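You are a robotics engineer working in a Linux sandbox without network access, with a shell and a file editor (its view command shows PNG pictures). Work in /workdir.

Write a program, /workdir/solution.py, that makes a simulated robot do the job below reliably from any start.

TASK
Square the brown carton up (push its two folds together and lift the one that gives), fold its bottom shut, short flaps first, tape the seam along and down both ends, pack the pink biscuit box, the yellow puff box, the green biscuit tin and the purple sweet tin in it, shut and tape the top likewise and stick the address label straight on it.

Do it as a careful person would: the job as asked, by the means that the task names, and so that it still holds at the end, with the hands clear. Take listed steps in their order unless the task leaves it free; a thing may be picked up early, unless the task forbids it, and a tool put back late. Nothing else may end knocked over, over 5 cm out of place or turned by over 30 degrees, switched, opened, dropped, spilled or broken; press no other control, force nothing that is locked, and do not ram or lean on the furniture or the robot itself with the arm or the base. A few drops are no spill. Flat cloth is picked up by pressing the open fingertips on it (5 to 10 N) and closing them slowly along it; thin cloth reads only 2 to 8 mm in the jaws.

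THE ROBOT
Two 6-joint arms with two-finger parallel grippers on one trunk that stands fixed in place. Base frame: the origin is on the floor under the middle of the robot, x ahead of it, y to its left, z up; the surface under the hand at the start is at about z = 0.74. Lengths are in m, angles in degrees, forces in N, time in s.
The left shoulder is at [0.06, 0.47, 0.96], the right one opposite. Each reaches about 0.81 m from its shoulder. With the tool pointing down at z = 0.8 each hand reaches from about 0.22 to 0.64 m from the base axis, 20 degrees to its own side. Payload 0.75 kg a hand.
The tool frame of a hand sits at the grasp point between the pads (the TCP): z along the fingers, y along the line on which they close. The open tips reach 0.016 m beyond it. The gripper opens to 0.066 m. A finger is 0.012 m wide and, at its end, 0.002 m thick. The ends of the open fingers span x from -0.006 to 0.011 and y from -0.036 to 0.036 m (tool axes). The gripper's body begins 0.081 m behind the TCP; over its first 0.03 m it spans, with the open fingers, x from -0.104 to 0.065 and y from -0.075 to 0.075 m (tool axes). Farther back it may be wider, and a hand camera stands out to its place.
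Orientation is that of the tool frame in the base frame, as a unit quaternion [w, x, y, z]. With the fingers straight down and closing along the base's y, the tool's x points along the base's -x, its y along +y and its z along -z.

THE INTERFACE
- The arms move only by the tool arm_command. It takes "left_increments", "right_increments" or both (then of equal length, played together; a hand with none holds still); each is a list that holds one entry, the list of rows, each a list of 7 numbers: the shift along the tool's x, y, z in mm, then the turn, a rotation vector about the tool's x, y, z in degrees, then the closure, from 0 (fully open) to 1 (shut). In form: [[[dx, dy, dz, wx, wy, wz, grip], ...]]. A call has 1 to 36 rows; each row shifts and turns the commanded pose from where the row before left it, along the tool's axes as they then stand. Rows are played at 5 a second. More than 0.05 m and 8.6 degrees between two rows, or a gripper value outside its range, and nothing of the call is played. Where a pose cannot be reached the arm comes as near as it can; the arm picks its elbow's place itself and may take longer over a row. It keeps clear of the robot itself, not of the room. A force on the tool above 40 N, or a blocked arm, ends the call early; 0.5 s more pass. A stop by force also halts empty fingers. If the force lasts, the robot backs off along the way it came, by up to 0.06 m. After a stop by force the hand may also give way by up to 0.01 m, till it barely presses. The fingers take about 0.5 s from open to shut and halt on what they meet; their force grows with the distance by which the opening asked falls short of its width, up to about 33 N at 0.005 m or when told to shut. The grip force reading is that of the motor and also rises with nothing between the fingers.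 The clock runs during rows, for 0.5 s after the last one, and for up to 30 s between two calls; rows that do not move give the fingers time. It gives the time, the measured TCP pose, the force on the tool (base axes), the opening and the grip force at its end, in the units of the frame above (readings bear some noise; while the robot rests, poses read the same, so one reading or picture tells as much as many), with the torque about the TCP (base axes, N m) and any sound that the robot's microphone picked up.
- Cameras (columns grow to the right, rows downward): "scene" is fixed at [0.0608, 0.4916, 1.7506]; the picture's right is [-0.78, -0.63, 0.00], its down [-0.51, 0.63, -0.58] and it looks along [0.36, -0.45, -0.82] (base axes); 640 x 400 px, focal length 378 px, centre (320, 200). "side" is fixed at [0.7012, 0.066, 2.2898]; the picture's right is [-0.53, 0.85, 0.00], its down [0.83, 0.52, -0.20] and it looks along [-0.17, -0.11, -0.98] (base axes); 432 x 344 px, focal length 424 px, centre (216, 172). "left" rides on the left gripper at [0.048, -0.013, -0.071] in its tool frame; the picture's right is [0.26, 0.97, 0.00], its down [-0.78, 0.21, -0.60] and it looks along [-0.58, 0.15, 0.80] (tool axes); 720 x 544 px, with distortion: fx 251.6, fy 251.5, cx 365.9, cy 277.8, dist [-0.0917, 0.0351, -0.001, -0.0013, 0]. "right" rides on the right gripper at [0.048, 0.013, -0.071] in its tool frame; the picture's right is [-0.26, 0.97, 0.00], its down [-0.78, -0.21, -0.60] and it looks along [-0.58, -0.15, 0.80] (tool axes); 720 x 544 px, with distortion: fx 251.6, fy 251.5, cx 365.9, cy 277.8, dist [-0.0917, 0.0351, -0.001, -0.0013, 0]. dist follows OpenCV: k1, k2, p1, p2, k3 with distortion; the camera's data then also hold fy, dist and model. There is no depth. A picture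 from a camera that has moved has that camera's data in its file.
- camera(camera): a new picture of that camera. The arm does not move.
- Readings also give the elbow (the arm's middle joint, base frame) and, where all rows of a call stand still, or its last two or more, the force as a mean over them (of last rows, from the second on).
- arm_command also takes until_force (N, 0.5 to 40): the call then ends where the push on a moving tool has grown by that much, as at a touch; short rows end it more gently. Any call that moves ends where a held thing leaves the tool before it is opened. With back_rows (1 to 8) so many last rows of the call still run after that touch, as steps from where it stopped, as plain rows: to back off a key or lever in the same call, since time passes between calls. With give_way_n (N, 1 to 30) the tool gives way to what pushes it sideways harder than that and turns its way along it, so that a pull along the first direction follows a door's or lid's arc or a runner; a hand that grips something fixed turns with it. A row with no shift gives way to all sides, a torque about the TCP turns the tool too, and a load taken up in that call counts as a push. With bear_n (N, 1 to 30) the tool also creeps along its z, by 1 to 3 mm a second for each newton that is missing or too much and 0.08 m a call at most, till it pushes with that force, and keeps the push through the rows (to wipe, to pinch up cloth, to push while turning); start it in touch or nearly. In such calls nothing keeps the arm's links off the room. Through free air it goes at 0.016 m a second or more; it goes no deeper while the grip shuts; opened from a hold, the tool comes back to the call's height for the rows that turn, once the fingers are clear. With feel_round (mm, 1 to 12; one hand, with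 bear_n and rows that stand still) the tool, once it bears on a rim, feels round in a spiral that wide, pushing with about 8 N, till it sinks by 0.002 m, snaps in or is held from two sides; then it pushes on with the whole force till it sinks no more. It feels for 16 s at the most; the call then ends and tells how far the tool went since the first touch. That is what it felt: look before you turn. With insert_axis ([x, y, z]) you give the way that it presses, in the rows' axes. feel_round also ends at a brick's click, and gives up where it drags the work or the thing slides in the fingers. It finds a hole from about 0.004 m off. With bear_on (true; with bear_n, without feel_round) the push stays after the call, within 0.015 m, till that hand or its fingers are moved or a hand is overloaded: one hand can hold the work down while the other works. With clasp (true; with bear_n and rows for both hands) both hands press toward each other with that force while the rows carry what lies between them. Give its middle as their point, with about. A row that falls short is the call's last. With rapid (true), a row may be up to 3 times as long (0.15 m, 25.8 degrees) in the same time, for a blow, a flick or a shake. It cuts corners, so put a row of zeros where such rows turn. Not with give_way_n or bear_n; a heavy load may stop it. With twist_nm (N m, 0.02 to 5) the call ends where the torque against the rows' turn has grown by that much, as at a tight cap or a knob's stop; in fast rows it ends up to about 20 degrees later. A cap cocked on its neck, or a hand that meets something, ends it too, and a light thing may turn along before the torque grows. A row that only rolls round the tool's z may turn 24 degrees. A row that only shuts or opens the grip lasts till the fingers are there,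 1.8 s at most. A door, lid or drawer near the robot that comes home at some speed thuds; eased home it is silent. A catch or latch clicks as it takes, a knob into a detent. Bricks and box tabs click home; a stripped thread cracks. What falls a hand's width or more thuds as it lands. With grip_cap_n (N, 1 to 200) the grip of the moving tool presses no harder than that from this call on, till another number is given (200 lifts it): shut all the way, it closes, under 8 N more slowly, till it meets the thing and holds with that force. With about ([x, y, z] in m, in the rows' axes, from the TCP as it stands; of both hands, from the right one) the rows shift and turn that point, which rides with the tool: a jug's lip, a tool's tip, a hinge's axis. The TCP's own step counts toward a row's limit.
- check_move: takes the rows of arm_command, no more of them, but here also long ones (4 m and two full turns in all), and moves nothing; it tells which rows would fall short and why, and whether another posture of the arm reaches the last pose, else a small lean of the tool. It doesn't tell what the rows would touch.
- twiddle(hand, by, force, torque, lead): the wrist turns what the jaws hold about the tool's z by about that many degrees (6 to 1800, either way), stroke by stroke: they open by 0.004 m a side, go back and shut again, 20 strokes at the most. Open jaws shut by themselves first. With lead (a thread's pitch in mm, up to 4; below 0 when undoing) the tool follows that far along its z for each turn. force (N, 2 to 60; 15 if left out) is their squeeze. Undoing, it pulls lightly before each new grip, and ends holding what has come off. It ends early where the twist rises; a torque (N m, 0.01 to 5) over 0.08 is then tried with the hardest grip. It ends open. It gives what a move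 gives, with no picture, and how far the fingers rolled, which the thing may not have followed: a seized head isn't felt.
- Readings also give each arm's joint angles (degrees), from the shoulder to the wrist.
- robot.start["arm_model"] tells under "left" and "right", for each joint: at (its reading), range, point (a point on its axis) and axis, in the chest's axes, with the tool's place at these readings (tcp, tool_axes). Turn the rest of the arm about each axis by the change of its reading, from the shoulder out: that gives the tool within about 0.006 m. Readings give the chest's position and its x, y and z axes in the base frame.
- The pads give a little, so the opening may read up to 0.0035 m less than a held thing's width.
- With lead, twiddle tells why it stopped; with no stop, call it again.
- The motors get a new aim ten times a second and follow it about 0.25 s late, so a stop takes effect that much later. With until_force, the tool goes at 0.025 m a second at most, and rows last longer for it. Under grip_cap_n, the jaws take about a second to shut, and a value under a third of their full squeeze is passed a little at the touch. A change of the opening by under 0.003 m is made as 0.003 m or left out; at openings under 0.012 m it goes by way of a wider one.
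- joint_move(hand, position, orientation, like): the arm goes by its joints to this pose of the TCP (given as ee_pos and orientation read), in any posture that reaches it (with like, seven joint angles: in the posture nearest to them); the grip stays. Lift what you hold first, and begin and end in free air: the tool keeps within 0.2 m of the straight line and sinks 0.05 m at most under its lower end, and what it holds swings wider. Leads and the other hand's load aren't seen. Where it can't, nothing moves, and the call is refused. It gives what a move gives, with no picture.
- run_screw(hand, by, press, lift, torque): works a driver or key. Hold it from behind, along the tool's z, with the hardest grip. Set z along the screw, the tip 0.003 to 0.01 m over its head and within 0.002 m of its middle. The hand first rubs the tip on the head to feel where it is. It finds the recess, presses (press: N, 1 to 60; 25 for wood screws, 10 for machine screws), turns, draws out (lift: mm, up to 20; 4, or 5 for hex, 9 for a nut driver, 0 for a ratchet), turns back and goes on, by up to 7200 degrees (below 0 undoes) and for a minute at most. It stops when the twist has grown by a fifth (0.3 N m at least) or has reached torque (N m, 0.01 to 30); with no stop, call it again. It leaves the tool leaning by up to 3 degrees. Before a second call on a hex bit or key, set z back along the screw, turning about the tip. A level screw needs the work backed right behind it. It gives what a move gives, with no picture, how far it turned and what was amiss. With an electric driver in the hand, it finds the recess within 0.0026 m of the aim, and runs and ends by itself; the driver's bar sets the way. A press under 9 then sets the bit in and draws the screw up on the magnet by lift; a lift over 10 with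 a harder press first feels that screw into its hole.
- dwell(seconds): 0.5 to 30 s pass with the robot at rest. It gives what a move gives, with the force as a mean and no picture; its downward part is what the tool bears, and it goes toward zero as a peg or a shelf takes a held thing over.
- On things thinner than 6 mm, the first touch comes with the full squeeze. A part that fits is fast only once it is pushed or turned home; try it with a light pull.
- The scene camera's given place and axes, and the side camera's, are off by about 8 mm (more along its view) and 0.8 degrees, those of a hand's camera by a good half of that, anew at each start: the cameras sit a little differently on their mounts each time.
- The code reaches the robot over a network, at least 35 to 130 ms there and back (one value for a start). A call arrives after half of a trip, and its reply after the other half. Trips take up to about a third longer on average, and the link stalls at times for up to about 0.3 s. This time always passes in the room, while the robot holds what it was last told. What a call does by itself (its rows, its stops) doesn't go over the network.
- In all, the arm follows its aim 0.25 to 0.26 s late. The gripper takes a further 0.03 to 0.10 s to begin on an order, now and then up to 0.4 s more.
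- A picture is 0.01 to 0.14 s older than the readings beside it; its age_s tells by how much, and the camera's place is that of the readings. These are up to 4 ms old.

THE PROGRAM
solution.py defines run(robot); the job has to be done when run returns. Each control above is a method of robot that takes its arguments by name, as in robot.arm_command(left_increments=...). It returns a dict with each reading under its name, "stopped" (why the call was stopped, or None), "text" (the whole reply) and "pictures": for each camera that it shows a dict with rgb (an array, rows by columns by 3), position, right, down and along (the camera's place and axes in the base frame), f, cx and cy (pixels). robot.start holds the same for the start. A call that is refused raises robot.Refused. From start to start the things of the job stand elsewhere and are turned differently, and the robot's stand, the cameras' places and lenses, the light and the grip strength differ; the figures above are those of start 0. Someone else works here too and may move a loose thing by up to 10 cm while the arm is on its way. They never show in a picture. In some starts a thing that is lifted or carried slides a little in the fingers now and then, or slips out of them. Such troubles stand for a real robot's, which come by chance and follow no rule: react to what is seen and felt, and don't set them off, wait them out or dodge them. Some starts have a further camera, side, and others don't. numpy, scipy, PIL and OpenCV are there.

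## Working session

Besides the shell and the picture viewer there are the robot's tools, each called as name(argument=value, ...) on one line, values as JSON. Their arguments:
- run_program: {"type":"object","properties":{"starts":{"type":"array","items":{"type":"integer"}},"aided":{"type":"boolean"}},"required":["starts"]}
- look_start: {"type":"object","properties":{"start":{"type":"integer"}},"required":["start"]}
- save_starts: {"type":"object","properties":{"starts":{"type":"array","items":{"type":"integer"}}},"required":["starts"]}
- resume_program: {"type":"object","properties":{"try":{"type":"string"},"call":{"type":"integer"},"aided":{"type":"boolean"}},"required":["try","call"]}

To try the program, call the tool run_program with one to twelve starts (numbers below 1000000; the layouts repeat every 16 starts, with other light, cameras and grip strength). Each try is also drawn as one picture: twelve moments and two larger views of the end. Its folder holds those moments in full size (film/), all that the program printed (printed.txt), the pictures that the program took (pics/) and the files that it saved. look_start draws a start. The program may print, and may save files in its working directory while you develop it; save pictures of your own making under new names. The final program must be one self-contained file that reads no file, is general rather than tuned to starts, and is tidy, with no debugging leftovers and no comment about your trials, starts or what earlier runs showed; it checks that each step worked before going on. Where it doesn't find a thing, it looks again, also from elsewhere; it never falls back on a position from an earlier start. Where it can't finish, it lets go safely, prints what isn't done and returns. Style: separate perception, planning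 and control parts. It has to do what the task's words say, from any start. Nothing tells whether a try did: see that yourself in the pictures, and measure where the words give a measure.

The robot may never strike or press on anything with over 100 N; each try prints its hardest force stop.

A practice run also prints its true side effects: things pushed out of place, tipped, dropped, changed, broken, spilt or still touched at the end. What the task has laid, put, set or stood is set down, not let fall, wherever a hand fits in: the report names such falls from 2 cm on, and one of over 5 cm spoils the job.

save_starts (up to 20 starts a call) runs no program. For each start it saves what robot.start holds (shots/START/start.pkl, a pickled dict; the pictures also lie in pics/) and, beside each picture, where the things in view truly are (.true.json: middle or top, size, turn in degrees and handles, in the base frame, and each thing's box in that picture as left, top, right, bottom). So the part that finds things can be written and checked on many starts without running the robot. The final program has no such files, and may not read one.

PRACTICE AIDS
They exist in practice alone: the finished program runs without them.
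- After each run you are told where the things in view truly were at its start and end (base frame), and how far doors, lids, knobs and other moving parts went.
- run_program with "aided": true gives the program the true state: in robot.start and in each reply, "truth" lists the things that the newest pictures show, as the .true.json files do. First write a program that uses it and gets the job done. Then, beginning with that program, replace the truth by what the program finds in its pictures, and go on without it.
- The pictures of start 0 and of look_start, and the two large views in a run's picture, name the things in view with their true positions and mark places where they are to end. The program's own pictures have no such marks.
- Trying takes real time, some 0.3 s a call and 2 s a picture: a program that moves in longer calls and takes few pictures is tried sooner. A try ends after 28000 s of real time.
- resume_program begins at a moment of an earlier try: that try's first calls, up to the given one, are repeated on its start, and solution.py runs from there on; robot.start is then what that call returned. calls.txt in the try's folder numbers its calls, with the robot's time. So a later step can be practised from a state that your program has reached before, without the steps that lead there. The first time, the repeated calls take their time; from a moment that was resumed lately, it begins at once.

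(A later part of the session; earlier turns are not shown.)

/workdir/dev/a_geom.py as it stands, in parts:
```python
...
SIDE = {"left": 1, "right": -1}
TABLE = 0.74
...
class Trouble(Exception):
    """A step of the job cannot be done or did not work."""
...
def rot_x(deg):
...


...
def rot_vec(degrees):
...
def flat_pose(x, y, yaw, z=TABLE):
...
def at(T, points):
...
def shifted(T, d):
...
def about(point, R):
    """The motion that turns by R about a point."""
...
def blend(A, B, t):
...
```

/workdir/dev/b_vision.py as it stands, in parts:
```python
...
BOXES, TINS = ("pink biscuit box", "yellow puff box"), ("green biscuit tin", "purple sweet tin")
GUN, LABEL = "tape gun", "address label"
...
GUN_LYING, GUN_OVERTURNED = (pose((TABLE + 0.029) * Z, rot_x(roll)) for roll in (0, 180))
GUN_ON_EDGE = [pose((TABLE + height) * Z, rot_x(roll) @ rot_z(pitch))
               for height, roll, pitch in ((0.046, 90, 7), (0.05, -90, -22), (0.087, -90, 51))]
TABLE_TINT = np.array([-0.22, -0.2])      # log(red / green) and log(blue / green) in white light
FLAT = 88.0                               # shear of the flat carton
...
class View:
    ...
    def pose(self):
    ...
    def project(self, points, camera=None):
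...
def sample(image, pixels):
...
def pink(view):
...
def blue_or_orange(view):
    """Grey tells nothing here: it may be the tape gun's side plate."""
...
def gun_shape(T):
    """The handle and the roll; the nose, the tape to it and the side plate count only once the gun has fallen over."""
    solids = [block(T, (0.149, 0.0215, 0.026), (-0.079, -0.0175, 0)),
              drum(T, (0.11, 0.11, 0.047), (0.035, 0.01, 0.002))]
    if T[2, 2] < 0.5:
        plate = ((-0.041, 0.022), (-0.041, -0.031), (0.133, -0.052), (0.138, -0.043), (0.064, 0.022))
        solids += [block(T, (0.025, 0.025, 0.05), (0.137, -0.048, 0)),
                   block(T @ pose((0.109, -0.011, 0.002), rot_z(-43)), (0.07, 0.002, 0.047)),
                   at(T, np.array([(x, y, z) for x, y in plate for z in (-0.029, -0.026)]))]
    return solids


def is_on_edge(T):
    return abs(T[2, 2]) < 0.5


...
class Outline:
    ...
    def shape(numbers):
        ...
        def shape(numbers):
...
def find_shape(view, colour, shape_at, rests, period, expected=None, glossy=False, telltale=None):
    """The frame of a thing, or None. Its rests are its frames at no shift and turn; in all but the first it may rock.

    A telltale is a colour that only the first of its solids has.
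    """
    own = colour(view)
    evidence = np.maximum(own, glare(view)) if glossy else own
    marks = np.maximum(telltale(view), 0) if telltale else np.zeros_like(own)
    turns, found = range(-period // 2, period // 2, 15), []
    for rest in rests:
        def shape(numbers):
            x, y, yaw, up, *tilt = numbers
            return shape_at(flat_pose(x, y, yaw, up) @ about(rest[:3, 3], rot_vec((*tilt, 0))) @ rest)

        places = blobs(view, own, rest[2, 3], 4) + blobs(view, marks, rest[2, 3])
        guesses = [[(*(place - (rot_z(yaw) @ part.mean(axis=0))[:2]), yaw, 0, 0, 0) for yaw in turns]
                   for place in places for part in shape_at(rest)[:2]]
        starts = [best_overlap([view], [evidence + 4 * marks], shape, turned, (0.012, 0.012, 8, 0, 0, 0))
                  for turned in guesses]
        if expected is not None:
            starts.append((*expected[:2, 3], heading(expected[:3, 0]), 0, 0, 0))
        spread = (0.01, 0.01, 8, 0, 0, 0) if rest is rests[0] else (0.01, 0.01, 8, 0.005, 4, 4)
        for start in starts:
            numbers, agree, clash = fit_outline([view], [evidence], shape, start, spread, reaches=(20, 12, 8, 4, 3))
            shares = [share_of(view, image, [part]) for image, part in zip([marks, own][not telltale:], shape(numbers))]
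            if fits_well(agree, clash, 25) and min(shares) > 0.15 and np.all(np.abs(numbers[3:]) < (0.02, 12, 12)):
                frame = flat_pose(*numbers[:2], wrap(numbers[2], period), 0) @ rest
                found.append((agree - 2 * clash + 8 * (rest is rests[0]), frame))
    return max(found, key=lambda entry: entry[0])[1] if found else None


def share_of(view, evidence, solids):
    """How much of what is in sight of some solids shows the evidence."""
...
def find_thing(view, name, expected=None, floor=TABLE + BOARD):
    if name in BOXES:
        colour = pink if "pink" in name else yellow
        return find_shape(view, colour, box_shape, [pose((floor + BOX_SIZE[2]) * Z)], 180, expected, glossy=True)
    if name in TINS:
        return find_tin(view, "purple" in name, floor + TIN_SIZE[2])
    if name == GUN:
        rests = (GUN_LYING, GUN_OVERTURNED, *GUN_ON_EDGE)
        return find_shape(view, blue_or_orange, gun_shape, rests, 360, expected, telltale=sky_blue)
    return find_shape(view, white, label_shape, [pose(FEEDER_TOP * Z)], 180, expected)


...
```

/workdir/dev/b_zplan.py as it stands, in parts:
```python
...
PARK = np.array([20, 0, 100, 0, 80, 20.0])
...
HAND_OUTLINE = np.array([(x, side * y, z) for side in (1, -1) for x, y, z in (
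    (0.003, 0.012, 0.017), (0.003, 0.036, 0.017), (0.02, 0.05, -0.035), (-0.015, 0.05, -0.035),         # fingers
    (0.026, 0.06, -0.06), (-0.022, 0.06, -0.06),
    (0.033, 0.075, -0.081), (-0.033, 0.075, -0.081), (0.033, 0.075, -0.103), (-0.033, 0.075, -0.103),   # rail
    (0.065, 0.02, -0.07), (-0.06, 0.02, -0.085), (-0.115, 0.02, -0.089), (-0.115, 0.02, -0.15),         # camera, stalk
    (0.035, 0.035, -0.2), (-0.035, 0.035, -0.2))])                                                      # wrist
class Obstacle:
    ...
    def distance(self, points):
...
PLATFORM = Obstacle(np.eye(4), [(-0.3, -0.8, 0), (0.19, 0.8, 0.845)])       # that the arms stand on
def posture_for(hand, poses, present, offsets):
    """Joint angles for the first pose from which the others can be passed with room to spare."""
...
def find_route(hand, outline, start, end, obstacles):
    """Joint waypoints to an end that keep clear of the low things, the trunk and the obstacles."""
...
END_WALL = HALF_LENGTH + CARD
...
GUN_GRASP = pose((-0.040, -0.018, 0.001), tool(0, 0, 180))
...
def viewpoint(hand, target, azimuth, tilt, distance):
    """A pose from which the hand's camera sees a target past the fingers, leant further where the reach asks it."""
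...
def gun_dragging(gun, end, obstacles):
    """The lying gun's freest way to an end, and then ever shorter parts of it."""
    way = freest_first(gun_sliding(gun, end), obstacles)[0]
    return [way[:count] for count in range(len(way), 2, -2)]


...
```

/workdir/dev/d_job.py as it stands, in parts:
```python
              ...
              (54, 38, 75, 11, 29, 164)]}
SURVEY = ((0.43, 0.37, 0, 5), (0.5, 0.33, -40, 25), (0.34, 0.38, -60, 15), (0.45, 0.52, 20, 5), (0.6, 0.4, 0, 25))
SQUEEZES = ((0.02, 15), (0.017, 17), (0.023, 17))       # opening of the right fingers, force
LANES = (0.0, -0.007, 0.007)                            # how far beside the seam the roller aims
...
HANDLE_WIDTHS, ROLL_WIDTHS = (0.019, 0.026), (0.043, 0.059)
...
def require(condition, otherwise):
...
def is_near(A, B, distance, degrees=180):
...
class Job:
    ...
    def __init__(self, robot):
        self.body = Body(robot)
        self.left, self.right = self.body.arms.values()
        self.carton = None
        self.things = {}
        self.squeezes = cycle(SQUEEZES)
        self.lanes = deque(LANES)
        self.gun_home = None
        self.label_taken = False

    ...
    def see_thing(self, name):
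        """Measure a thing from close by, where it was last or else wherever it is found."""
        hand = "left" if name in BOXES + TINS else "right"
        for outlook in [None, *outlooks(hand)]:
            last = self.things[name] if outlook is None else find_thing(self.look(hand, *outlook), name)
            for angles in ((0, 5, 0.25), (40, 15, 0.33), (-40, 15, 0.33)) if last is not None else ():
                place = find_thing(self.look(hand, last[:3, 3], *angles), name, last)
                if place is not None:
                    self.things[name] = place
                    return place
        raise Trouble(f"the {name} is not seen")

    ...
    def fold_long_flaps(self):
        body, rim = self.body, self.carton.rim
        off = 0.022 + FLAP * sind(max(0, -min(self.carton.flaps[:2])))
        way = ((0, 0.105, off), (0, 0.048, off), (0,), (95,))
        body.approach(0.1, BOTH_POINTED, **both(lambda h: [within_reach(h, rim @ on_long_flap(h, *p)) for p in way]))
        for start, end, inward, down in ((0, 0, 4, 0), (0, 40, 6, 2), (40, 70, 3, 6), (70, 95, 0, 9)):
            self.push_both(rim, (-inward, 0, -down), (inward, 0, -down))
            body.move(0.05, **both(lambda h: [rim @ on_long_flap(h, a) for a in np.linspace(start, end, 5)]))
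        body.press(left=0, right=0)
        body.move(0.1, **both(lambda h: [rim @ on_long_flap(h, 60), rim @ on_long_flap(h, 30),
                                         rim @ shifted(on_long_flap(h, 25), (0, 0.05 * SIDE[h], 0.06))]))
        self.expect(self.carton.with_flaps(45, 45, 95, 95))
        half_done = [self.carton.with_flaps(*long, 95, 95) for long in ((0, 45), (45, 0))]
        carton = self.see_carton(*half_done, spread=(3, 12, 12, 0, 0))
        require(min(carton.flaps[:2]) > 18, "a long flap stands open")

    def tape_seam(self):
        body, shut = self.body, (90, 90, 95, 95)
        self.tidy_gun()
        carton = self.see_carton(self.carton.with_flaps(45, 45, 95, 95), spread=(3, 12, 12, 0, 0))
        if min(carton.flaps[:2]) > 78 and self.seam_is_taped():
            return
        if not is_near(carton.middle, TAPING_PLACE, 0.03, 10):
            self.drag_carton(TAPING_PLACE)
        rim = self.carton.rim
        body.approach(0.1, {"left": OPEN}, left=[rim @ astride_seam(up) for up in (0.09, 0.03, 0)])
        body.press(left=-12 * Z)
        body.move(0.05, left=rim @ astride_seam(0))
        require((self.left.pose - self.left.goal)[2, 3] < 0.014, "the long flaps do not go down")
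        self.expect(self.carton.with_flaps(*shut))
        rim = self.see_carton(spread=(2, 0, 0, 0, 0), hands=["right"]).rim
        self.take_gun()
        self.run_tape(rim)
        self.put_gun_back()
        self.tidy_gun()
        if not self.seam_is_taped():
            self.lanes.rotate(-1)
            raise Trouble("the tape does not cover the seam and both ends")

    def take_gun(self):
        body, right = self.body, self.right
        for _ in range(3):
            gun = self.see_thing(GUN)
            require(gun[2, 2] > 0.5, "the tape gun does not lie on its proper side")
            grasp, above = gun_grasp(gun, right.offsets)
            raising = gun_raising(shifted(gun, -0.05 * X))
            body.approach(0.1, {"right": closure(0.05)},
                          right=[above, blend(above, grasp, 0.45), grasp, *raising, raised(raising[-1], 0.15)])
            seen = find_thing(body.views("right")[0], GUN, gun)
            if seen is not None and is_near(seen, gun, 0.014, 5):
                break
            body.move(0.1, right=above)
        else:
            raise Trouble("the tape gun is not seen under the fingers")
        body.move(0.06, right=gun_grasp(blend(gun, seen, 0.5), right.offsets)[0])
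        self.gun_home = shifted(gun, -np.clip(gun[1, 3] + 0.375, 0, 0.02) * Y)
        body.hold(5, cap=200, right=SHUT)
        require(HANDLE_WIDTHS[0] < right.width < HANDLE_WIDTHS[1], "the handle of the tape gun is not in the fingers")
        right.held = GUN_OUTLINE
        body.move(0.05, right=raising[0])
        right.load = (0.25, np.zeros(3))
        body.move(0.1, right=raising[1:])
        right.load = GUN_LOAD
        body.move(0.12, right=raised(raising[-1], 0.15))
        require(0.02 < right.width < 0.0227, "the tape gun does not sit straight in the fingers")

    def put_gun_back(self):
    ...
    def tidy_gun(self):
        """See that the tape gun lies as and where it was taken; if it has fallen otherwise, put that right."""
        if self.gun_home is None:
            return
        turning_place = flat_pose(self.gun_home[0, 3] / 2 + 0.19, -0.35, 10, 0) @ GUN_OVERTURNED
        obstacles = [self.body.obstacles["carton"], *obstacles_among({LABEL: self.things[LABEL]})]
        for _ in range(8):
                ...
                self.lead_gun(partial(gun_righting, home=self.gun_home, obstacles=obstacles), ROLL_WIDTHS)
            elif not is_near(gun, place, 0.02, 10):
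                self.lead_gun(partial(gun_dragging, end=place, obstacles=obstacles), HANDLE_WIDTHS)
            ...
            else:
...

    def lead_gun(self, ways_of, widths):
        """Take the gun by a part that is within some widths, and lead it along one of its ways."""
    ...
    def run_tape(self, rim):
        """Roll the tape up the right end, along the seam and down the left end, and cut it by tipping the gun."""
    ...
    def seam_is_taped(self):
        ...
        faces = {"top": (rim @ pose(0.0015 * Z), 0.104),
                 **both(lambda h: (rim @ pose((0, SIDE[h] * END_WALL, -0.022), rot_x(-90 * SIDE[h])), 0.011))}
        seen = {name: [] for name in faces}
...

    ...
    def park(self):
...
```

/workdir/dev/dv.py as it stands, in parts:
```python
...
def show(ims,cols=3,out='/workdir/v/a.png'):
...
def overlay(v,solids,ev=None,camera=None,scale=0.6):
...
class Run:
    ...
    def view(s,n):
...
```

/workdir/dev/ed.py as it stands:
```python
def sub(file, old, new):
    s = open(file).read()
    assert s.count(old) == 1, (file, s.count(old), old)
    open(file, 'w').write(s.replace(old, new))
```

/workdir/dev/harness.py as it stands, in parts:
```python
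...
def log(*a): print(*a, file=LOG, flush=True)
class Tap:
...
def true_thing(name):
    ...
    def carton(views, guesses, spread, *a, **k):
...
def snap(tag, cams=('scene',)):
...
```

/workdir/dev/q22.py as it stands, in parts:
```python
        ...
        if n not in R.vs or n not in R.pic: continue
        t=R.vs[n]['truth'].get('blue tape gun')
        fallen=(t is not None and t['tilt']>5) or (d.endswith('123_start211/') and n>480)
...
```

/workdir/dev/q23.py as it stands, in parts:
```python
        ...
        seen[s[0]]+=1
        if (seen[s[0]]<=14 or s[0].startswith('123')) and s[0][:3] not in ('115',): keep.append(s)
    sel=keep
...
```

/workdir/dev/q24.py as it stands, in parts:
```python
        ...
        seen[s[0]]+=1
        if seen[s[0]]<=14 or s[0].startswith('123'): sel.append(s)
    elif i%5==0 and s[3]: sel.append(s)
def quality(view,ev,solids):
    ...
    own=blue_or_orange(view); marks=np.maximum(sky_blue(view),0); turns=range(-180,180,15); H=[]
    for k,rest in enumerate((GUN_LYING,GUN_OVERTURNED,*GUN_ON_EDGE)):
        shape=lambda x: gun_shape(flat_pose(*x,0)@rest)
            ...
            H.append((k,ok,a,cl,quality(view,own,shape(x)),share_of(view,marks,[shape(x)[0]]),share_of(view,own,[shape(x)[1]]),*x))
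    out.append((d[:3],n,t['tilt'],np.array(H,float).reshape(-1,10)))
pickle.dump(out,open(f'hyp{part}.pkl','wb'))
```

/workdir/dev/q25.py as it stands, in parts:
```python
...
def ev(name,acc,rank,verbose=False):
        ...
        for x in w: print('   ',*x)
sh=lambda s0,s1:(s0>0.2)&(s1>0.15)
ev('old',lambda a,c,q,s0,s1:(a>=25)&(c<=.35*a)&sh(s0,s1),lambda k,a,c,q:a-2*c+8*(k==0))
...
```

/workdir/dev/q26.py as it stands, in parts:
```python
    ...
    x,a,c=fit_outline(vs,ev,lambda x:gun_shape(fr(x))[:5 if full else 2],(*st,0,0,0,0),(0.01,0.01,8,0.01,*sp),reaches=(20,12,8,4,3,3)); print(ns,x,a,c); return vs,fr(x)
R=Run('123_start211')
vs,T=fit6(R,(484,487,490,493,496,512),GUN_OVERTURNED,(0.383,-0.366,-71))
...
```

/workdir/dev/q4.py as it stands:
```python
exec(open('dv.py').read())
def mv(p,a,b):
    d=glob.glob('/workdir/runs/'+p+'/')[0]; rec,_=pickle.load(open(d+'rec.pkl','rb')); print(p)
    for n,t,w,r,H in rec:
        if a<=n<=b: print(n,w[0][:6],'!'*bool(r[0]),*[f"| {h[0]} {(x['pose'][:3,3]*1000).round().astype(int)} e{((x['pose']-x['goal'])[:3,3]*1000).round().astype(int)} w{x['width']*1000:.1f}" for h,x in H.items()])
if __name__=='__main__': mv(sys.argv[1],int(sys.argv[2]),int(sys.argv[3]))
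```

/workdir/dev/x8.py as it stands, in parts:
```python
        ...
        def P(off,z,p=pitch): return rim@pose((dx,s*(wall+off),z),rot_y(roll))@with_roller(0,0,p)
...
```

```bash
cd /workdir/dev; rm -f /workdir/v/a.png; cat > q27.py <<'EOF'
exec(open('dv.py').read())
runs={}; ims=[]
for d,n in (('112',286),('116',348),('117',265),('119',292),('120',305),('121',292),('121',301),('121',310),('122',295),('123_start211',496),('123_start211',538),('123_start211',541)):
    R=runs.get(d) or runs.setdefault(d,Run(d)); v=R.view(n); t=R.vs[n]['truth'].get('blue tape gun')
    seen=[]; fo=fit_outline
    def spy(views,ev,shape,*a,**k):
        r=fo(views,ev,shape,*a,**k); seen.append((r[1]-r[2]/2,r,shape(r[0]))); return r
    fit_outline=spy; find_thing(v,GUN); fit_outline=fo
    b=max(seen,key=lambda e:e[0]) if seen else None; print(d,n,b and b[1],t and (t['centre'],t['tilt']))
    im=overlay(v,b[2] if b else [],blue_or_orange(v),scale=0.5).copy(); cv2.putText(im,f'{d[:3]} {n}',(5,15),0,0.5,(255,255,0),1); ims.append(im)
show(ims,4)
EOF
python3 q27.py
```

```text
112 286 (array([  0.59 ,  -0.356, -92.32 ,   0.004,  -5.306,   1.419]), 63, 61) ([0.592, -0.363, 0.788], 52)
116 348 (array([ 0.517, -0.475, -7.793, -0.001,  1.522,  1.803]), 64, 54) ([0.516, -0.474, 0.786], 90)
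117 265 (array([  0.405,  -0.342, -61.204,  -0.001,  -0.713,   0.799]), 60, 2) ([0.396, -0.345, 0.786], 90)
119 292 (array([  0.326,  -0.339, -24.88 ,   0.001,  -0.791,   0.919]), 43, 39) ([0.318, -0.337, 0.808], 90)
120 305 (array([   0.462,   -0.117, -130.502,    0.001,   -2.426,   -0.245]), 18, 2) ([0.408, -0.391, 0.767], 175)
121 292 (array([   0.345,   -0.43 , -143.399,   -0.003,    2.054,   -0.957]), 51, 22) ([0.429, -0.367, 0.827], 90)
121 301 (array([   0.456,   -0.358, -135.671,    0.001,    2.225,   -0.914]), 38, 50) ([0.429, -0.367, 0.827], 90)
121 310 (array([   0.417,   -0.355, -158.686,    0.   ,    1.129,   -0.996]), 27, 20) ([0.429, -0.367, 0.827], 90)
122 295 (array([ 0.424, -0.364, 34.729, -0.004,  0.766, -0.851]), 69, 27) ([0.418, -0.37, 0.827], 90)
123_start211 496 (array([  0.384,  -0.369, -69.837,  -0.002,   0.801,  -2.647]), 60, 39) None
123_start211 538 (array([ 0.405, -0.477, 40.385, -0.005, -0.314,  4.971]), 80, 40) None
123_start211 541 (array([   0.466,   -0.412, -133.635,    0.   ,   -5.522,    3.42 ]), 52, 18) None
```

View /workdir/v/a.png

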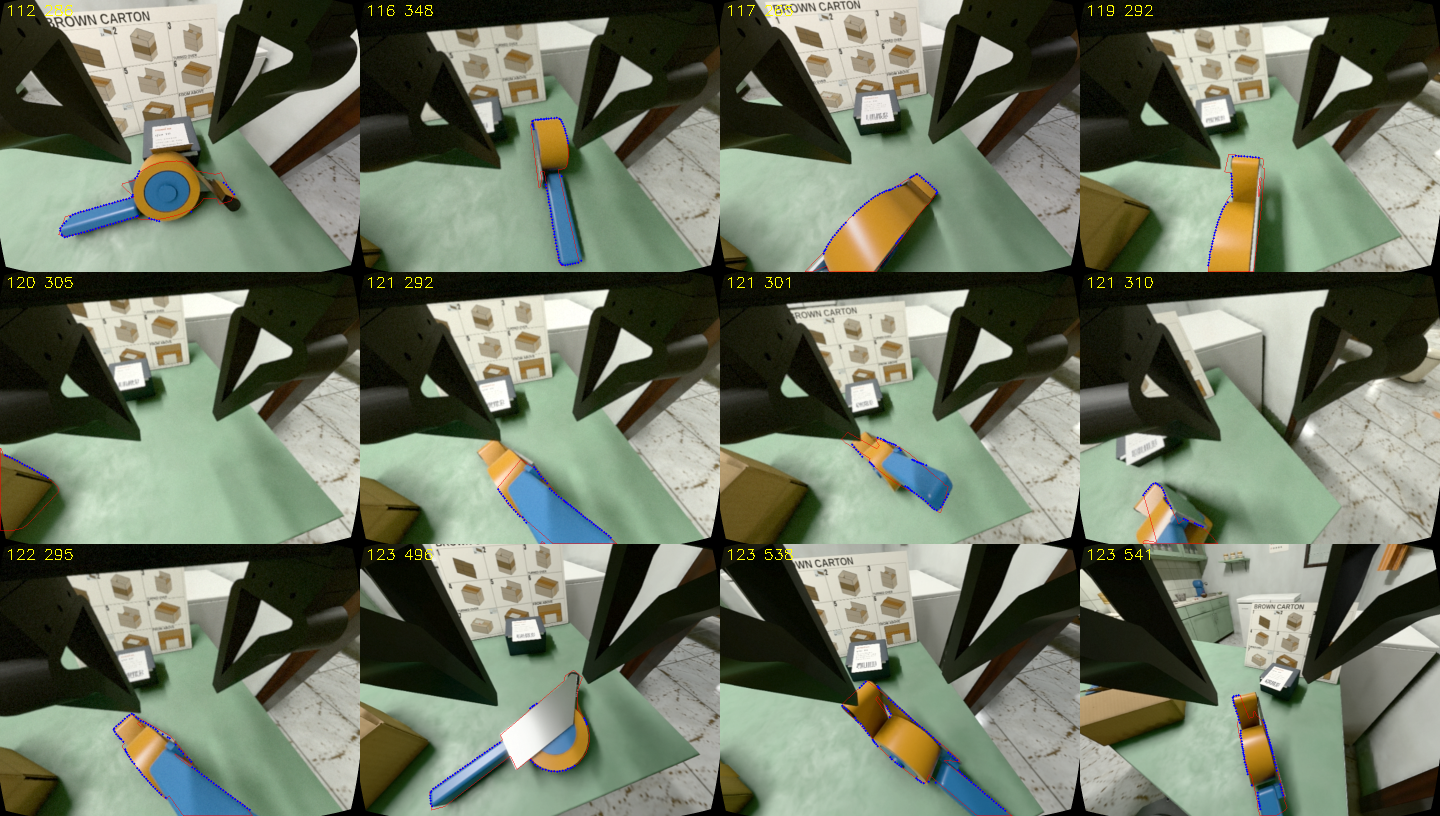

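```bash
cd /workdir/dev; python3 - <<'EOF'
s=open('q24.py').read()
s=s.replace("if seen[s[0]]<=14 or s[0].startswith('123'): sel.append(s)","if (seen[s[0]]<=14 or s[0].startswith('123')) and s[0][:3] not in ('115','120'): sel.append(s)")
a=s.index("    for k,rest in enumerate"); b=s.index("    out.append")
s=s[:a]+'''    fo=fit_outline
    def spy(views,ev,shape,*a,**k):
        x,ag,cl=fo(views,ev,shape,*a,**k); rest=[c.cell_contents for c in shape.__closure__ if isinstance(c.cell_contents,np.ndarray)][0]; T=flat_pose(*x[:3],0)@rest
        ok=np.linalg.norm(T[:3,3]-t['centre'])<0.025 and np.linalg.norm(at(T,(-0.094,-0.018,0))-t['handles'][0])<0.035 and (t['tilt']<20)==(T[2,2]>0.5) and (t['tilt']>160)==(T[2,2]<-0.5)
        H.append((rest is not GUN_LYING,ok,ag,cl,quality(view,own,shape(x)),share_of(view,marks,[shape(x)[0]]),share_of(view,own,[shape(x)[1]]),*x[:3])); return x,ag,cl
    fit_outline=spy; find_thing(view,GUN); fit_outline=fo
'''+s[b:]
open('q24.py','w').write(s)
s=open('q25.py').read(); s=s[:s.index("sh=lambda")]+'''
sh=lambda s0,s1:(s0>0.15)&(s1>0.15)
for th in (0.35,0.5,0.7,1.0):
    ev(f'{th}',lambda a,c,q,s0,s1:(a>=25)&(c<=th*a)&sh(s0,s1),lambda k,a,c,q:a-2*c+8*(k==0),th==0.7)
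    ev(f'{th} a>45',lambda a,c,q,s0,s1:((a>=25)&(c<=.35*a)|(a>=45)&(c<=th*a))&sh(s0,s1),lambda k,a,c,q:a-2*c+8*(k==0))
'''
open('q25.py','w').write(s)
EOF
(python3 q24.py 0 & python3 q24.py 1; wait); python3 q25.py
```

```text
0.35 [(('fallen', 'none'), 7), (('fallen', 'none+'), 31), (('fallen', 'ok'), 50), (('lying', 'none+'), 1), (('lying', 'ok'), 41)]
0.35 a>45 [(('fallen', 'none'), 7), (('fallen', 'none+'), 31), (('fallen', 'ok'), 50), (('lying', 'none+'), 1), (('lying', 'ok'), 41)]
0.5 [(('fallen', 'WRONG'), 1), (('fallen', 'none'), 6), (('fallen', 'none+'), 23), (('fallen', 'ok'), 58), (('lying', 'none+'), 1), (('lying', 'ok'), 41)]
0.5 a>45 [(('fallen', 'WRONG'), 1), (('fallen', 'none'), 6), (('fallen', 'none+'), 24), (('fallen', 'ok'), 57), (('lying', 'none+'), 1), (('lying', 'ok'), 41)]
0.7 [(('fallen', 'WRONG'), 2), (('fallen', 'none'), 6), (('fallen', 'none+'), 20), (('fallen', 'ok'), 60), (('lying', 'ok'), 42)]
    112 304 52 [  0.     0.    36.    21.     0.83   0.58   0.88   0.6   -0.34 -85.59]
    121 292 90 [   1.      0.     51.     22.      0.83    0.84    0.97    0.35   -0.43 -143.4 ]
0.7 a>45 [(('fallen', 'WRONG'), 1), (('fallen', 'none'), 6), (('fallen', 'none+'), 23), (('fallen', 'ok'), 58), (('lying', 'ok'), 42)]
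1.0 [(('fallen', 'WRONG'), 7), (('fallen', 'none'), 6), (('fallen', 'none+'), 7), (('fallen', 'ok'), 68), (('lying', 'ok'), 42)]
1.0 a>45 [(('fallen', 'WRONG'), 1), (('fallen', 'none'), 6), (('fallen', 'none+'), 17), (('fallen', 'ok'), 64), (('lying', 'ok'), 42)]
```

```bash
cd /workdir/dev; rm -f /workdir/v/a.png; python3 q23.py f | cut -c1-200 & W=150 ./lg 123_start216 | grep -E "pink|TROUBLE" | head -14; python3 - <<'EOF'
exec(open('dv.py').read())
R=Run('123_start216'); ims=[]
ns=[int(l.split()[1]) for l in open(R.d+'log.txt') if 'thing' in l and 'pink' in l][:6]
for n in ns:
    v=R.view(n); seen=[]; fo=fit_outline
    def spy(views,ev,shape,*a,**k):
        r=fo(views,ev,shape,*a,**k); seen.append((r[1]-r[2]/2,r,shape(r[0]))); return r
    fit_outline=spy; find_thing(v,BOXES[0]); fit_outline=fo
    b=max(seen,key=lambda e:e[0]) if seen else None; print(n,b and b[1])
    ims.append(overlay(v,b[2] if b else [],pink(v),scale=0.55))
show(ims,3)
EOF
wait
```

```text
 thing 106 pink biscuit box None 
 thing 109 pink biscuit box None 
 thing 112 pink biscuit box None 
 thing 115 pink biscuit box None 
 thing 118 pink biscuit box None 
 TROUBLE 122 not seen: pink biscuit box [('survey', 1443), ('require', 1375)]
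 thing 134 pink biscuit box None 
 thing 137 pink biscuit box None 
 thing 140 pink biscuit box (([0.292, 0.351, 0.784]), 1, [0, 1]) 
== 10 pack the pink biscuit box
 > pack pink biscuit box call 363 t=571
 thing 367 pink biscuit box (([0.293, 0.353, 0.784]), 0, [0, 1]) 
 thing 371 pink biscuit box (([0.294, 0.353, 0.784]), 0, [0, 1]) 
106 (array([ 0.293,  0.355, -0.468,  0.   ,  0.   ,  0.   ]), 20, 0)
109 None
112 (array([0.292, 0.352, 0.509, 0.   , 0.   , 0.   ]), 34, 12)
115 None
118 None
134 (array([ 0.293,  0.354, -0.325,  0.   ,  0.   ,  0.   ]), 20, 0)
Counter({'none': 52, 'ok': 50}) 1.4908766816644108
none: [('112', 286), ('112', 289), ('112', 292), ('112', 295), ('112', 298), ('112', 301), ('112', 304), ('112', 307), ('112', 310), ('112', 313), ('112', 316), ('112', 328), ('116', 348), ('116', 351
```

View /workdir/v/a.png

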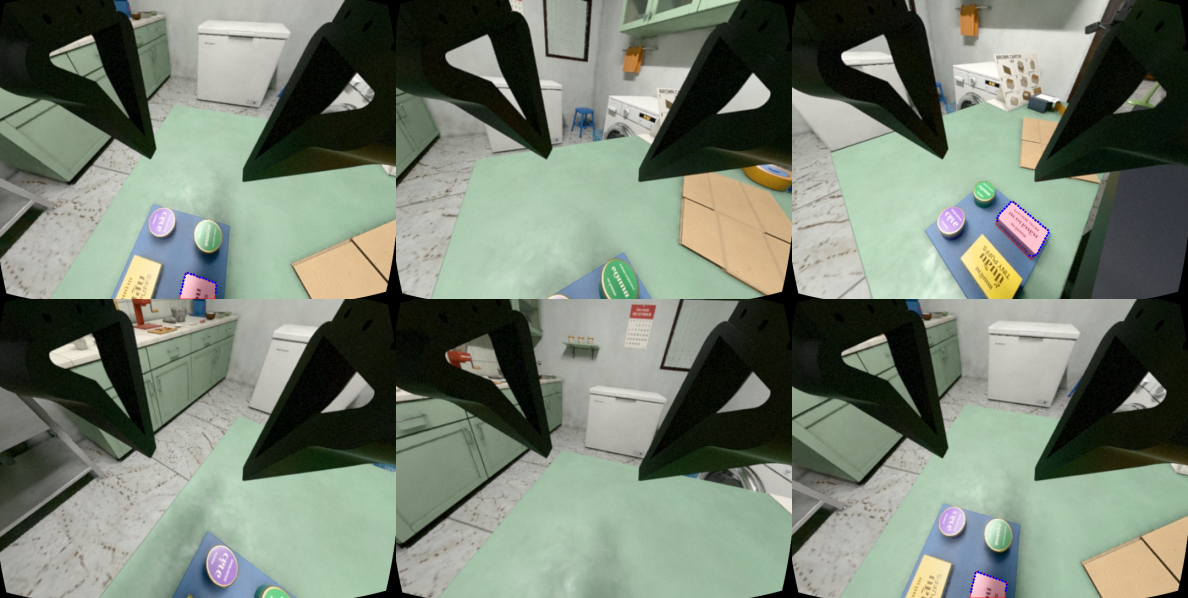

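```bash
cd /workdir/dev; python3 - <<'EOF'
exec(open('dv.py').read())
R=Run('123_start216'); v=R.view(112); T=flat_pose(0.293,0.353,0,0.784); red,blue=v.tint
for p in ((0,0,0),(0.02,0.015,0),(-0.03,0.026,-0.008),(0,0.026,-0.018),(0.03,0.026,-0.028),(-0.045,0,-0.01),(-0.045,0.01,-0.025),(0,0.04,-0.036)):
    px=v.project(at(T,p))[None]; print(p,[round(float(sample(i,px)[0]),2) for i in (red,blue,v.light,pink(v))])
for hand in SIDE:
  for o in ((0.33,0.37,0,0),(0.32,0.36,-20,0),(0.33,0.3,0,0),(0.33,0.42,0,0)):
    x,y,az,t=o; P=viewpoint(hand,np.array((x,y*SIDE[hand],0.78)),az*SIDE[hand],t,0.33); q=posture_for(hand,[P],PARK,0); print(hand,o,P[:3,3],q.round(),PLATFORM.distance(at(P,HAND_OUTLINE)).round(3),at(P,HAND_OUTLINE)[:,0].min().round(3), find_route(hand,HAND_OUTLINE,PARK,q,[]).__len__())
EOF
```

```text
(0, 0, 0) [0.39, 0.09, 196.98, 1.0]
(0.02, 0.015, 0) [0.31, 0.06, 217.33, 1.0]
(-0.03, 0.026, -0.008) [0.49, 0.4, 81.99, 0.97]
(0, 0.026, -0.018) [0.52, 0.63, 57.39, -0.99]
(0.03, 0.026, -0.028) [0.34, 0.44, 73.42, -0.96]
(-0.045, 0, -0.01) [0.3, 0.07, 213.52, 1.0]
(-0.045, 0.01, -0.025) [0.31, 0.06, 217.17, 1.0]
(0, 0.04, -0.036) [-0.27, 0.26, 113.6, -1.0]
left (0.33, 0.37, 0, 0) [0.323 0.383 1.035] [ 18. -15. 111.  -0.  84.  18.] 0.216 0.258 1
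left (0.32, 0.36, -20, 0) [0.318 0.375 1.035] [ 20. -16. 112.  -0.  84.   0.] 0.206 0.25 1
left (0.33, 0.3, 0, 0) [0.323 0.313 1.035] [ 31. -10. 106.  -0.  84.  31.] 0.216 0.258 1
left (0.33, 0.42, 0, 0) [0.323 0.433 1.035] [  8. -18. 113.  -0.  84.   8.] 0.216 0.258 1
right (0.33, 0.37, 0, 0) [ 0.323 -0.383  1.035] [ 18. -15. 111.  -0.  84.  18.] 0.216 0.258 1
right (0.32, 0.36, -20, 0) [ 0.318 -0.375  1.035] [ 20. -16. 112.  -0.  84.   0.] 0.206 0.25 1
right (0.33, 0.3, 0, 0) [ 0.323 -0.313  1.035] [ 31. -10. 106.  -0.  84.  31.] 0.216 0.258 1
right (0.33, 0.42, 0, 0) [ 0.323 -0.433  1.035] [  8. -18. 113.  -0.  84.   8.] 0.216 0.258 1
```

```bash
cd /workdir/dev; python3 - <<'EOF'
from ed import sub
sub('d_job.py','''SURVEY = ((0.43, 0.37, 0, 5), (0.5, 0.33, -40, 25), (0.34, 0.38, -60, 15), (0.45, 0.52, 20, 5), (0.6, 0.4, 0, 25))''',
'''SURVEY = ((0.43, 0.37, 0, 5), (0.33, 0.37, 0, 0), (0.5, 0.33, -40, 25),        # x, y, azimuth, tilt
          (0.34, 0.38, -60, 15), (0.45, 0.52, 20, 5), (0.6, 0.4, 0, 25))''')
sub('d_job.py','''            for angles in ((0, 5, 0.25), (40, 15, 0.33), (-40, 15, 0.33)) if last is not None else ():''',
'''            for angles in CLOSE_LOOKS if last is not None else ():''')
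sub('d_job.py','''SQUEEZES =''','''CLOSE_LOOKS = ((0, 5, 0.25), (0, 0, 0.34), (40, 15, 0.33), (-40, 15, 0.33))     # azimuth, tilt, distance
SQUEEZES =''')
EOF
W=150 ./lg 123_start214 | grep -E "tape [0-9]|heard|run_tape|TROUBLE" | sed -E 's/#{12,}/#+/g; s/\?{12,}/?+/g' | awk '/heard/{printf "%s:%s ", $2, $5$6$7; next}{print}' | head -64; W=150 ./lg 123_start213 | grep -E "snap|raise|carton.*lying" | cut -c1-110 | head -14
```

```text
 > run_tape call 252 t=362
257:rip 258:rip 259:rip 262:rip 263:rip 264:rip 268:rip 269:rip,rip 270:rip 274:rip 276:rip 278:snap  tape 293 #+
 tape 293 ##########..
 tape 296 #+?+
 tape 296 #+
 tape 299 #+.
 tape 299 ###########.
 tape 302 #+
 tape 302 #+
 tape 305 #+
 tape 305 ###########.
 tape 308 #+
 tape 308 #+
 TROUBLE 308 the tape does not cover the seam and both ends [('tape_seam', 1679)]
 tape 324 #+
 tape 324 #+
 tape 327 #+?+
 tape 327 #+
 > run_tape call 484 t=758
494:rip 495:rip 501:snap,rip 506:snap,rip 510:snap  tape 525 #+.........................................................#+.................
 tape 525 ###.........
 tape 528 #+.........................................................#+...............
 tape 528 ............
 tape 531 #+........................................................#+.................
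 tape 531 ###.........
 tape 534 #+.........................................................#+...............
 tape 534 ............
 tape 537 #+........................................................#+.................
 tape 537 ###.........
 tape 540 #+.........................................................#+..............##
 tape 540 ............
 TROUBLE 540 the tape does not cover the seam and both ends [('tape_seam', 1679)]
 tape 556 #+.........................................................#+................
 tape 556 #####.......
 tape 559 #+.........................................................#+............??
 tape 559 #...........
 tape 562 #+.........................................................#+................
 tape 562 #####.......
 tape 565 #+.........................................................#+.............
 tape 565 ............
 tape 568 #+........................................................#+...............
 tape 568 #####.......
 tape 571 #+.........................................................#+.............#
 tape 571 #...........
 > run_tape call 589 t=931
594:rip 595:rip 599:rip 600:rip 601:rip 605:rip 606:rip,rip 607:rip,rip 611:rip 615:snap  tape 630 #+
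 tape 630 #+
 tape 633 #+?
 tape 633 #+
 carton [113, 114] ('lying', [0.357, -0.07], [-3, 87, 0, 0, 0, 0]) (283, 1, 100) 0.4s | 
 carton [129, 130] ('lying', [0.473, -0.03], [0, 87, 0, 0, 0, 0]) (315, 1, 100) 0.5s | 
 carton [157, 158] ('lying', [0.474, -0.029], [1, 67, 0, 0, 0, 0]) (206, 10, 100) 0.5s | 
 > raise_walls call 158 t=222
 carton [183, 184] ('lying', [0.447, 0.011], [-1, 58, 0, 0, 0, 0]) (230, 0, 100) 0.6s | 
 > raise_walls call 184 t=261
 carton [210, 211] ('lying', [0.452, -0.06], [0, 12, 0, 0, 0, 0]) (235, 6, 100) 0.5s | 
 ! 305 462.4 heard: snap
 ! 489 789.4 heard: snap, rip, snap, rip
 ! 509 834.2 heard: snap
```

```bash
cd /workdir/dev; python3 q4.py 123_start214 479 512 | cut -c1-90 | awk '{printf "%s\n",$0}' | sed -E 's/ +/ /g; s/run_ta //; s/take_g /T/' | paste - - ; python3 q4.py 123_start214 584 616 | sed -E 's/ +/ /g; s/run_ta //; s/take_g /T/' | cut -c1-45| paste - - - 
```

```text
123_start214	480 T| r [ 421 -400 769] e[ 0 -1 -1] w50.0
481 T| r [ 421 -400 769] e[ 0 -1 -1] w22.7	482 T| r [ 377 -376 788] e[-2 -1 -4] w21.7
483 T| r [ 556 -433 935] e[-1 0 0] w21.7	484 T| r [ 556 -434 1079] e[ 0 0 -6] w21.7
485 | r [ 556 -187 1064] e[-1 3 -7] w21.7	486 | r [ 607 -235 921] e[-2 0 -4] w21.7
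487 | l [364 -10 856] e[0 0 0] w65.1	488 | r [ 603 -231 919] e[-1 0 -6] w21.7
489 | r [ 595 -218 924] e[-4 6 -5] w21.7	490 | r [ 596 -217 926] e[-9 15 -6] w22.7
491 | r [ 602 -224 930] e[-7 12 -6] w23.1	492 | r [ 539 -168 1034] e[-5 10 -2] w21.7
493 | r [ 507 -143 1037] e[-2 5 -4] w21.7	494 | r [ 497 -135 1032] e[-3 6 1] w21.7
495 | r [ 474 -116 1035] e[-6 7 1] w21.7	496 | r [ 427 -78 1036] e[-7 7 0] w21.7
497 | l [364 -9 877] e[ 1 1 -4] w66.1	498 | l [398 49 858] e[-1 0 -1] w2.1
499 | l [397 50 852] e[-1 0 1] w1.8	500 | r [ 379 -40 1035] e[-9 6 -1] w21.7
501 | r [ 336 0 1034] e[-8 5 0] w21.7	502 | r [ 284 42 1029] e[-10 5 -1] w21.7
503 | r [195 146 956] e[ 1 -1 -4] w21.7	504 | r [184 156 924] e[ 1 -1 -3] w21.7
505 | r [187 154 921] e[-1 0 -7] w21.7	506 | r [200 148 925] e[ 6 -2 -4] w21.7
507 | r [208 144 929] e[ 9 -2 -4] w22.0	508 | r [216 139 931] e[11 -3 -5] w22.4
509 | r [224 134 935] e[12 -4 -5] w22.7	510 | r [266 90 977] e[11 -4 -8] w23.1
511 | r [ 243 81 1060] e[-1 0 -7] w23.1	512 | l [397 49 897] e[-1 0 -5] w2.1
123_start214	585 T| r [ 419 -399 770] e[-1 0 0] w49.7	586 T| r [ 419 -400 769] e[-1 0 -1] w22.7
587 T| r [ 377 -378 789] e[-2 -1 -3] w22.0	588 T| r [ 554 -435 936] e[-1 1 1] w21.7	589 T| r [ 556 -437 1078] e[ 1 -1 -7] w21.7
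590 | r [ 569 -180 1064] e[-1 4 -6] w21.7	591 | r [ 620 -230 921] e[-2 0 -4] w21.7	592 | l [366 -10 856] e[ 1 1 -1] w65.8
593 | r [ 616 -224 918] e[-1 1 -7] w21.7	594 | r [ 608 -213 924] e[-4 5 -5] w21.7	595 | r [ 609 -210 928] e[-10 14 -4] w22.7
596 | r [ 615 -216 931] e[-8 13 -5] w23.4	597 | r [ 552 -163 1034] e[-5 9 -3] w21.7	598 | r [ 519 -138 1036] e[-3 4 -6] w21.7
599 | r [ 511 -130 1034] e[-3 5 3] w21.7	600 | r [ 487 -111 1036] e[-6 7 3] w21.7	601 | r [ 439 -72 1037] e[-8 7 0] w21.7
602 | l [369 -14 877] e[ 1 1 -5] w66.1	603 | l [401 43 858] e[-1 -1 -1] w1.0	604 | l [401 44 852] e[-1 0 1] w1.0
605 | r [ 392 -33 1037] e[-10 6 0] w21.7	606 | r [ 349 6 1036] e[-9 4 0] w21.7	607 | r [ 297 48 1030] e[-11 4 -2] w21.7
608 | r [207 152 957] e[-1 -2 -4] w21.7	609 | r [197 163 924] e[-1 -2 -5] w21.7	610 | r [201 160 921] e[-1 -1 -8] w21.7
611 | r [215 152 926] e[ 6 -4 -6] w22.0	612 | r [221 150 929] e[ 8 -4 -6] w22.4	613 | r [230 146 933] e[10 -4 -6] w22.7
614 | r [237 141 934] e[11 -5 -6] w22.7	615 | r [279 97 977] e[10 -4 -9] w23.1	616 | r [ 257 87 1058] e[ -1 -1 -10] w23.1
```

```bash
cd /workdir/dev; python3 - <<'EOF'
from ed import sub
B,P,D='b_vision.py','b_zplan.py','d_job.py'
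sub(D,'''        self.lanes = deque(LANES)
''','''        self.lanes = deque(LANES)
        self.lane_tried = False
''')
sub(D,'''        self.take_gun()
        self.run_tape(rim)
        self.put_gun_back()
        self.tidy_gun()
        if not self.seam_is_taped():
            self.lanes.rotate(-1)
            raise Trouble("the tape does not cover the seam and both ends")
''','''        self.take_gun()
        self.lanes.rotate(-self.lane_tried)
        self.lane_tried = True
        self.run_tape(rim)
        self.put_gun_back()
        self.tidy_gun()
        require(self.seam_is_taped(), "the tape does not cover the seam and both ends")
''')
sub(D,'''        body, rim = self.body, self.carton.rim
        off = 0.022''','''        body, rim, self.lane_tried = self.body, self.carton.rim, False
        off = 0.022''')
sub(D,'''(0, SIDE[h] * END_WALL, -0.022), rot_x(-90 * SIDE[h])), 0.011))}''','''(0, SIDE[h] * END_WALL, -0.02), rot_x(-90 * SIDE[h])), 0.009))}''')
sub(B,'''TABLE_TINT =''','''GUN_LEANING = [pose((TABLE + 0.046) * Z, rot_x(roll)) for roll in (45, -45, 135, -135)]
TABLE_TINT =''')
sub(B,'''(GUN_LYING, GUN_OVERTURNED, *GUN_ON_EDGE)''','''(GUN_LYING, GUN_OVERTURNED, *GUN_ON_EDGE, *GUN_LEANING)''')
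sub(B,'''count only once the gun has fallen over."""''','''count only once the gun has fallen."""''')
sub(B,'''    if T[2, 2] < 0.5:
        plate''','''    if T[2, 2] < 0.97:
        plate''')
sub(B,'''                found.append((agree - 2 * clash + 8 * (rest is rests[0]), frame))
    return max(found, key=lambda entry: entry[0])[1] if found else None''','''                found.append((agree - 2 * clash + 8 * (rest is rests[0]), frame))
        if any(score > 70 for score, _ in found):
            break
    return max(found, key=lambda entry: entry[0])[1] if found else None''')
s=open('q23.py').read()
s=s.replace("(t['tilt']<20)==(T[2,2]>0.5) and (t['tilt']>160)==(T[2,2]<-0.5)","abs(np.degrees(np.arccos(np.clip(T[2,2],-1,1)))-t['tilt'])<22").replace("not in ('115',)","not in ('115','120')")
open('q23.py','w').write(s)
EOF
(python3 q23.py f > /tmp/f0.txt &  python3 q23.py n > /tmp/n0.txt; wait); cat /tmp/f0.txt /tmp/n0.txt | sed -E "s/[(')]//g"
```

```text
123 525 WRONG [ 0.409 -0.351  0.786] 10 [ 0.7 -0.7] array[ 0.427, -0.351,  0.769], 0, np.float64180.0
Counter{ok: 59, none: 28, WRONG: 1} 2.401885961944407
none: [112, 295, 112, 298, 112, 301, 116, 348, 116, 351, 117, 265, 119, 292, 121, 292, 121, 295, 121, 301, 121, 310, 121, 313, 122, 295, 122, 298, 123, 484, 123, 487, 123, 490, 123, 496, 123, 538, 123, 541, 123, 550, 123, 556, 123, 559, 123, 571, 123, 574, 123, 583, 123, 589, 123, 592]
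Counter{ok: 61, ?: 26, none: 5} 1.5268016431642615
none: [107, 119, 107, 137, 107, 146, 107, 164, 116, 280]
[ 1.805 -0.928 -0.357] [4.797 2.166 0.528]
```

```bash
cd /workdir/dev; python3 - <<'EOF'
from ed import sub
B,P,D='b_vision.py','b_zplan.py','d_job.py'
sub(B,'''    for rest in rests:
        def shape''','''    for rank, rest in enumerate(rests):
        def shape''')
sub(B,'''(0.01, 0.01, 8, 0, 0, 0) if rest is rests[0] else (0.01, 0.01, 8, 0.005, 4, 4)''','''(0.01, 0.01, 8, 0.005, 4, 4) if rank else (0.01, 0.01, 8, 0, 0, 0)''')
sub(B,'''agree - 2 * clash + 8 * (rest is rests[0]), frame))
        if any(score > 70''','''agree - 2 * clash - 8 * np.sqrt(rank), frame))
        if any(score > 60''')
sub(B,'''    """The frame of a thing, or None. Its rests are its frames at no shift and turn; in all but the first it may rock.

    A telltale is a colour that only the first of its solids has.
''','''    """The frame of a thing, or None.

    Its rests are its frames at no shift and turn, the likeliest first; in the others it may rock a little.
    A telltale is a colour that only the first of its solids has.
''')
sub(B,'''    if T[2, 2] < 0.97:
        plate''','''    if not lies_properly(T):
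        plate''')
sub(B,'''def is_on_edge(T):
    return abs(T[2, 2]) < 0.5
''','''def lies_properly(T):
    return T[2, 2] > 0.95


def is_leaning(T):
    return 0.5 <= abs(T[2, 2]) < 0.9


def is_on_edge(T):
    return abs(T[2, 2]) < 0.5
''')
sub(P,'''    """The lying gun's freest way to an end, and then ever shorter parts of it."""
''','''    """The gun's freest way to an end, and then ever shorter parts of it. If it leans, the grip takes half the lean."""
    gun = about(at(gun, GUN_GRASP[:3, 3]), rot_vec(32 * np.cross(gun[:3, 2], end[:3, 2]))) @ gun
''')
sub(D,'''            elif not is_near(gun, place, 0.02, 10):''','''            elif is_leaning(gun) or not is_near(gun, place, 0.02, 10):''')
sub(D,'''require(gun[2, 2] > 0.5, "the tape gun does not lie on its proper side")''','''require(lies_properly(gun), "the tape gun does not lie on its proper side")''')
EOF
cat x10.py; cat > x11.py <<'EOF'
RESUME='/workdir/runs/123_start211/state_459.pkl'
def EXPERIMENT(j):
    gun=j.see_thing(GUN); j.gun_home=gun; L=j.things[LABEL]
    end=flat_pose(L[0,3]-0.066,L[1,3]-0.0,-92,0)@pose((TABLE+0.052)*Z,rot_x(52)); mid=shifted(end,(-0.04,0,0))
    j.lead_gun(lambda g:[[*(blend(g,mid,t) for t in np.linspace(0,1,9)),end]],HANDLE_WIDTHS); snap('staged'); log(true_thing(GUN))
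    j.park(); j.tidy_gun(); snap('end'); log(true_thing(GUN))
EOF
./mk x11.py
```

```text
RESUME="/workdir/runs/121_start132/state_282.pkl"
def EXPERIMENT(job):
    gun = job.see_thing(GUN)
    obstacles = [job.body.obstacles["carton"], *obstacles_among({LABEL: job.things[LABEL]})]
    job.lead_gun(lambda g: [[about(at(g, (0.035, 0.065, -0.029)), rot_vec(g[:3, 0] * -a)) @ g for a in np.linspace(0, 84, 8)]], HANDLE_WIDTHS)
    gun = job.see_thing(GUN)
    if is_on_edge(gun):
        def wrong(g):
            out = []
            for w in gun_righting(g, job.gun_home, obstacles):
                u = raised(w[7], -0.012); foot, axis = at(u, GUN_HUB + 0.026 * Z) - 0.055 * Z, np.cross(u[:3, 2], Z)
                out.append(w[:8] + [raised(about(foot, rot_vec(axis * -a)) @ u, 0.006) for a in (20, 40, 55)])
            return freest_first(out, obstacles)
        job.lead_gun(wrong, ROLL_WIDTHS)
    log('NOW TIDY')
    for _ in range(3):
        try: return job.tidy_gun()
        except Trouble: job.let_go(False)
```

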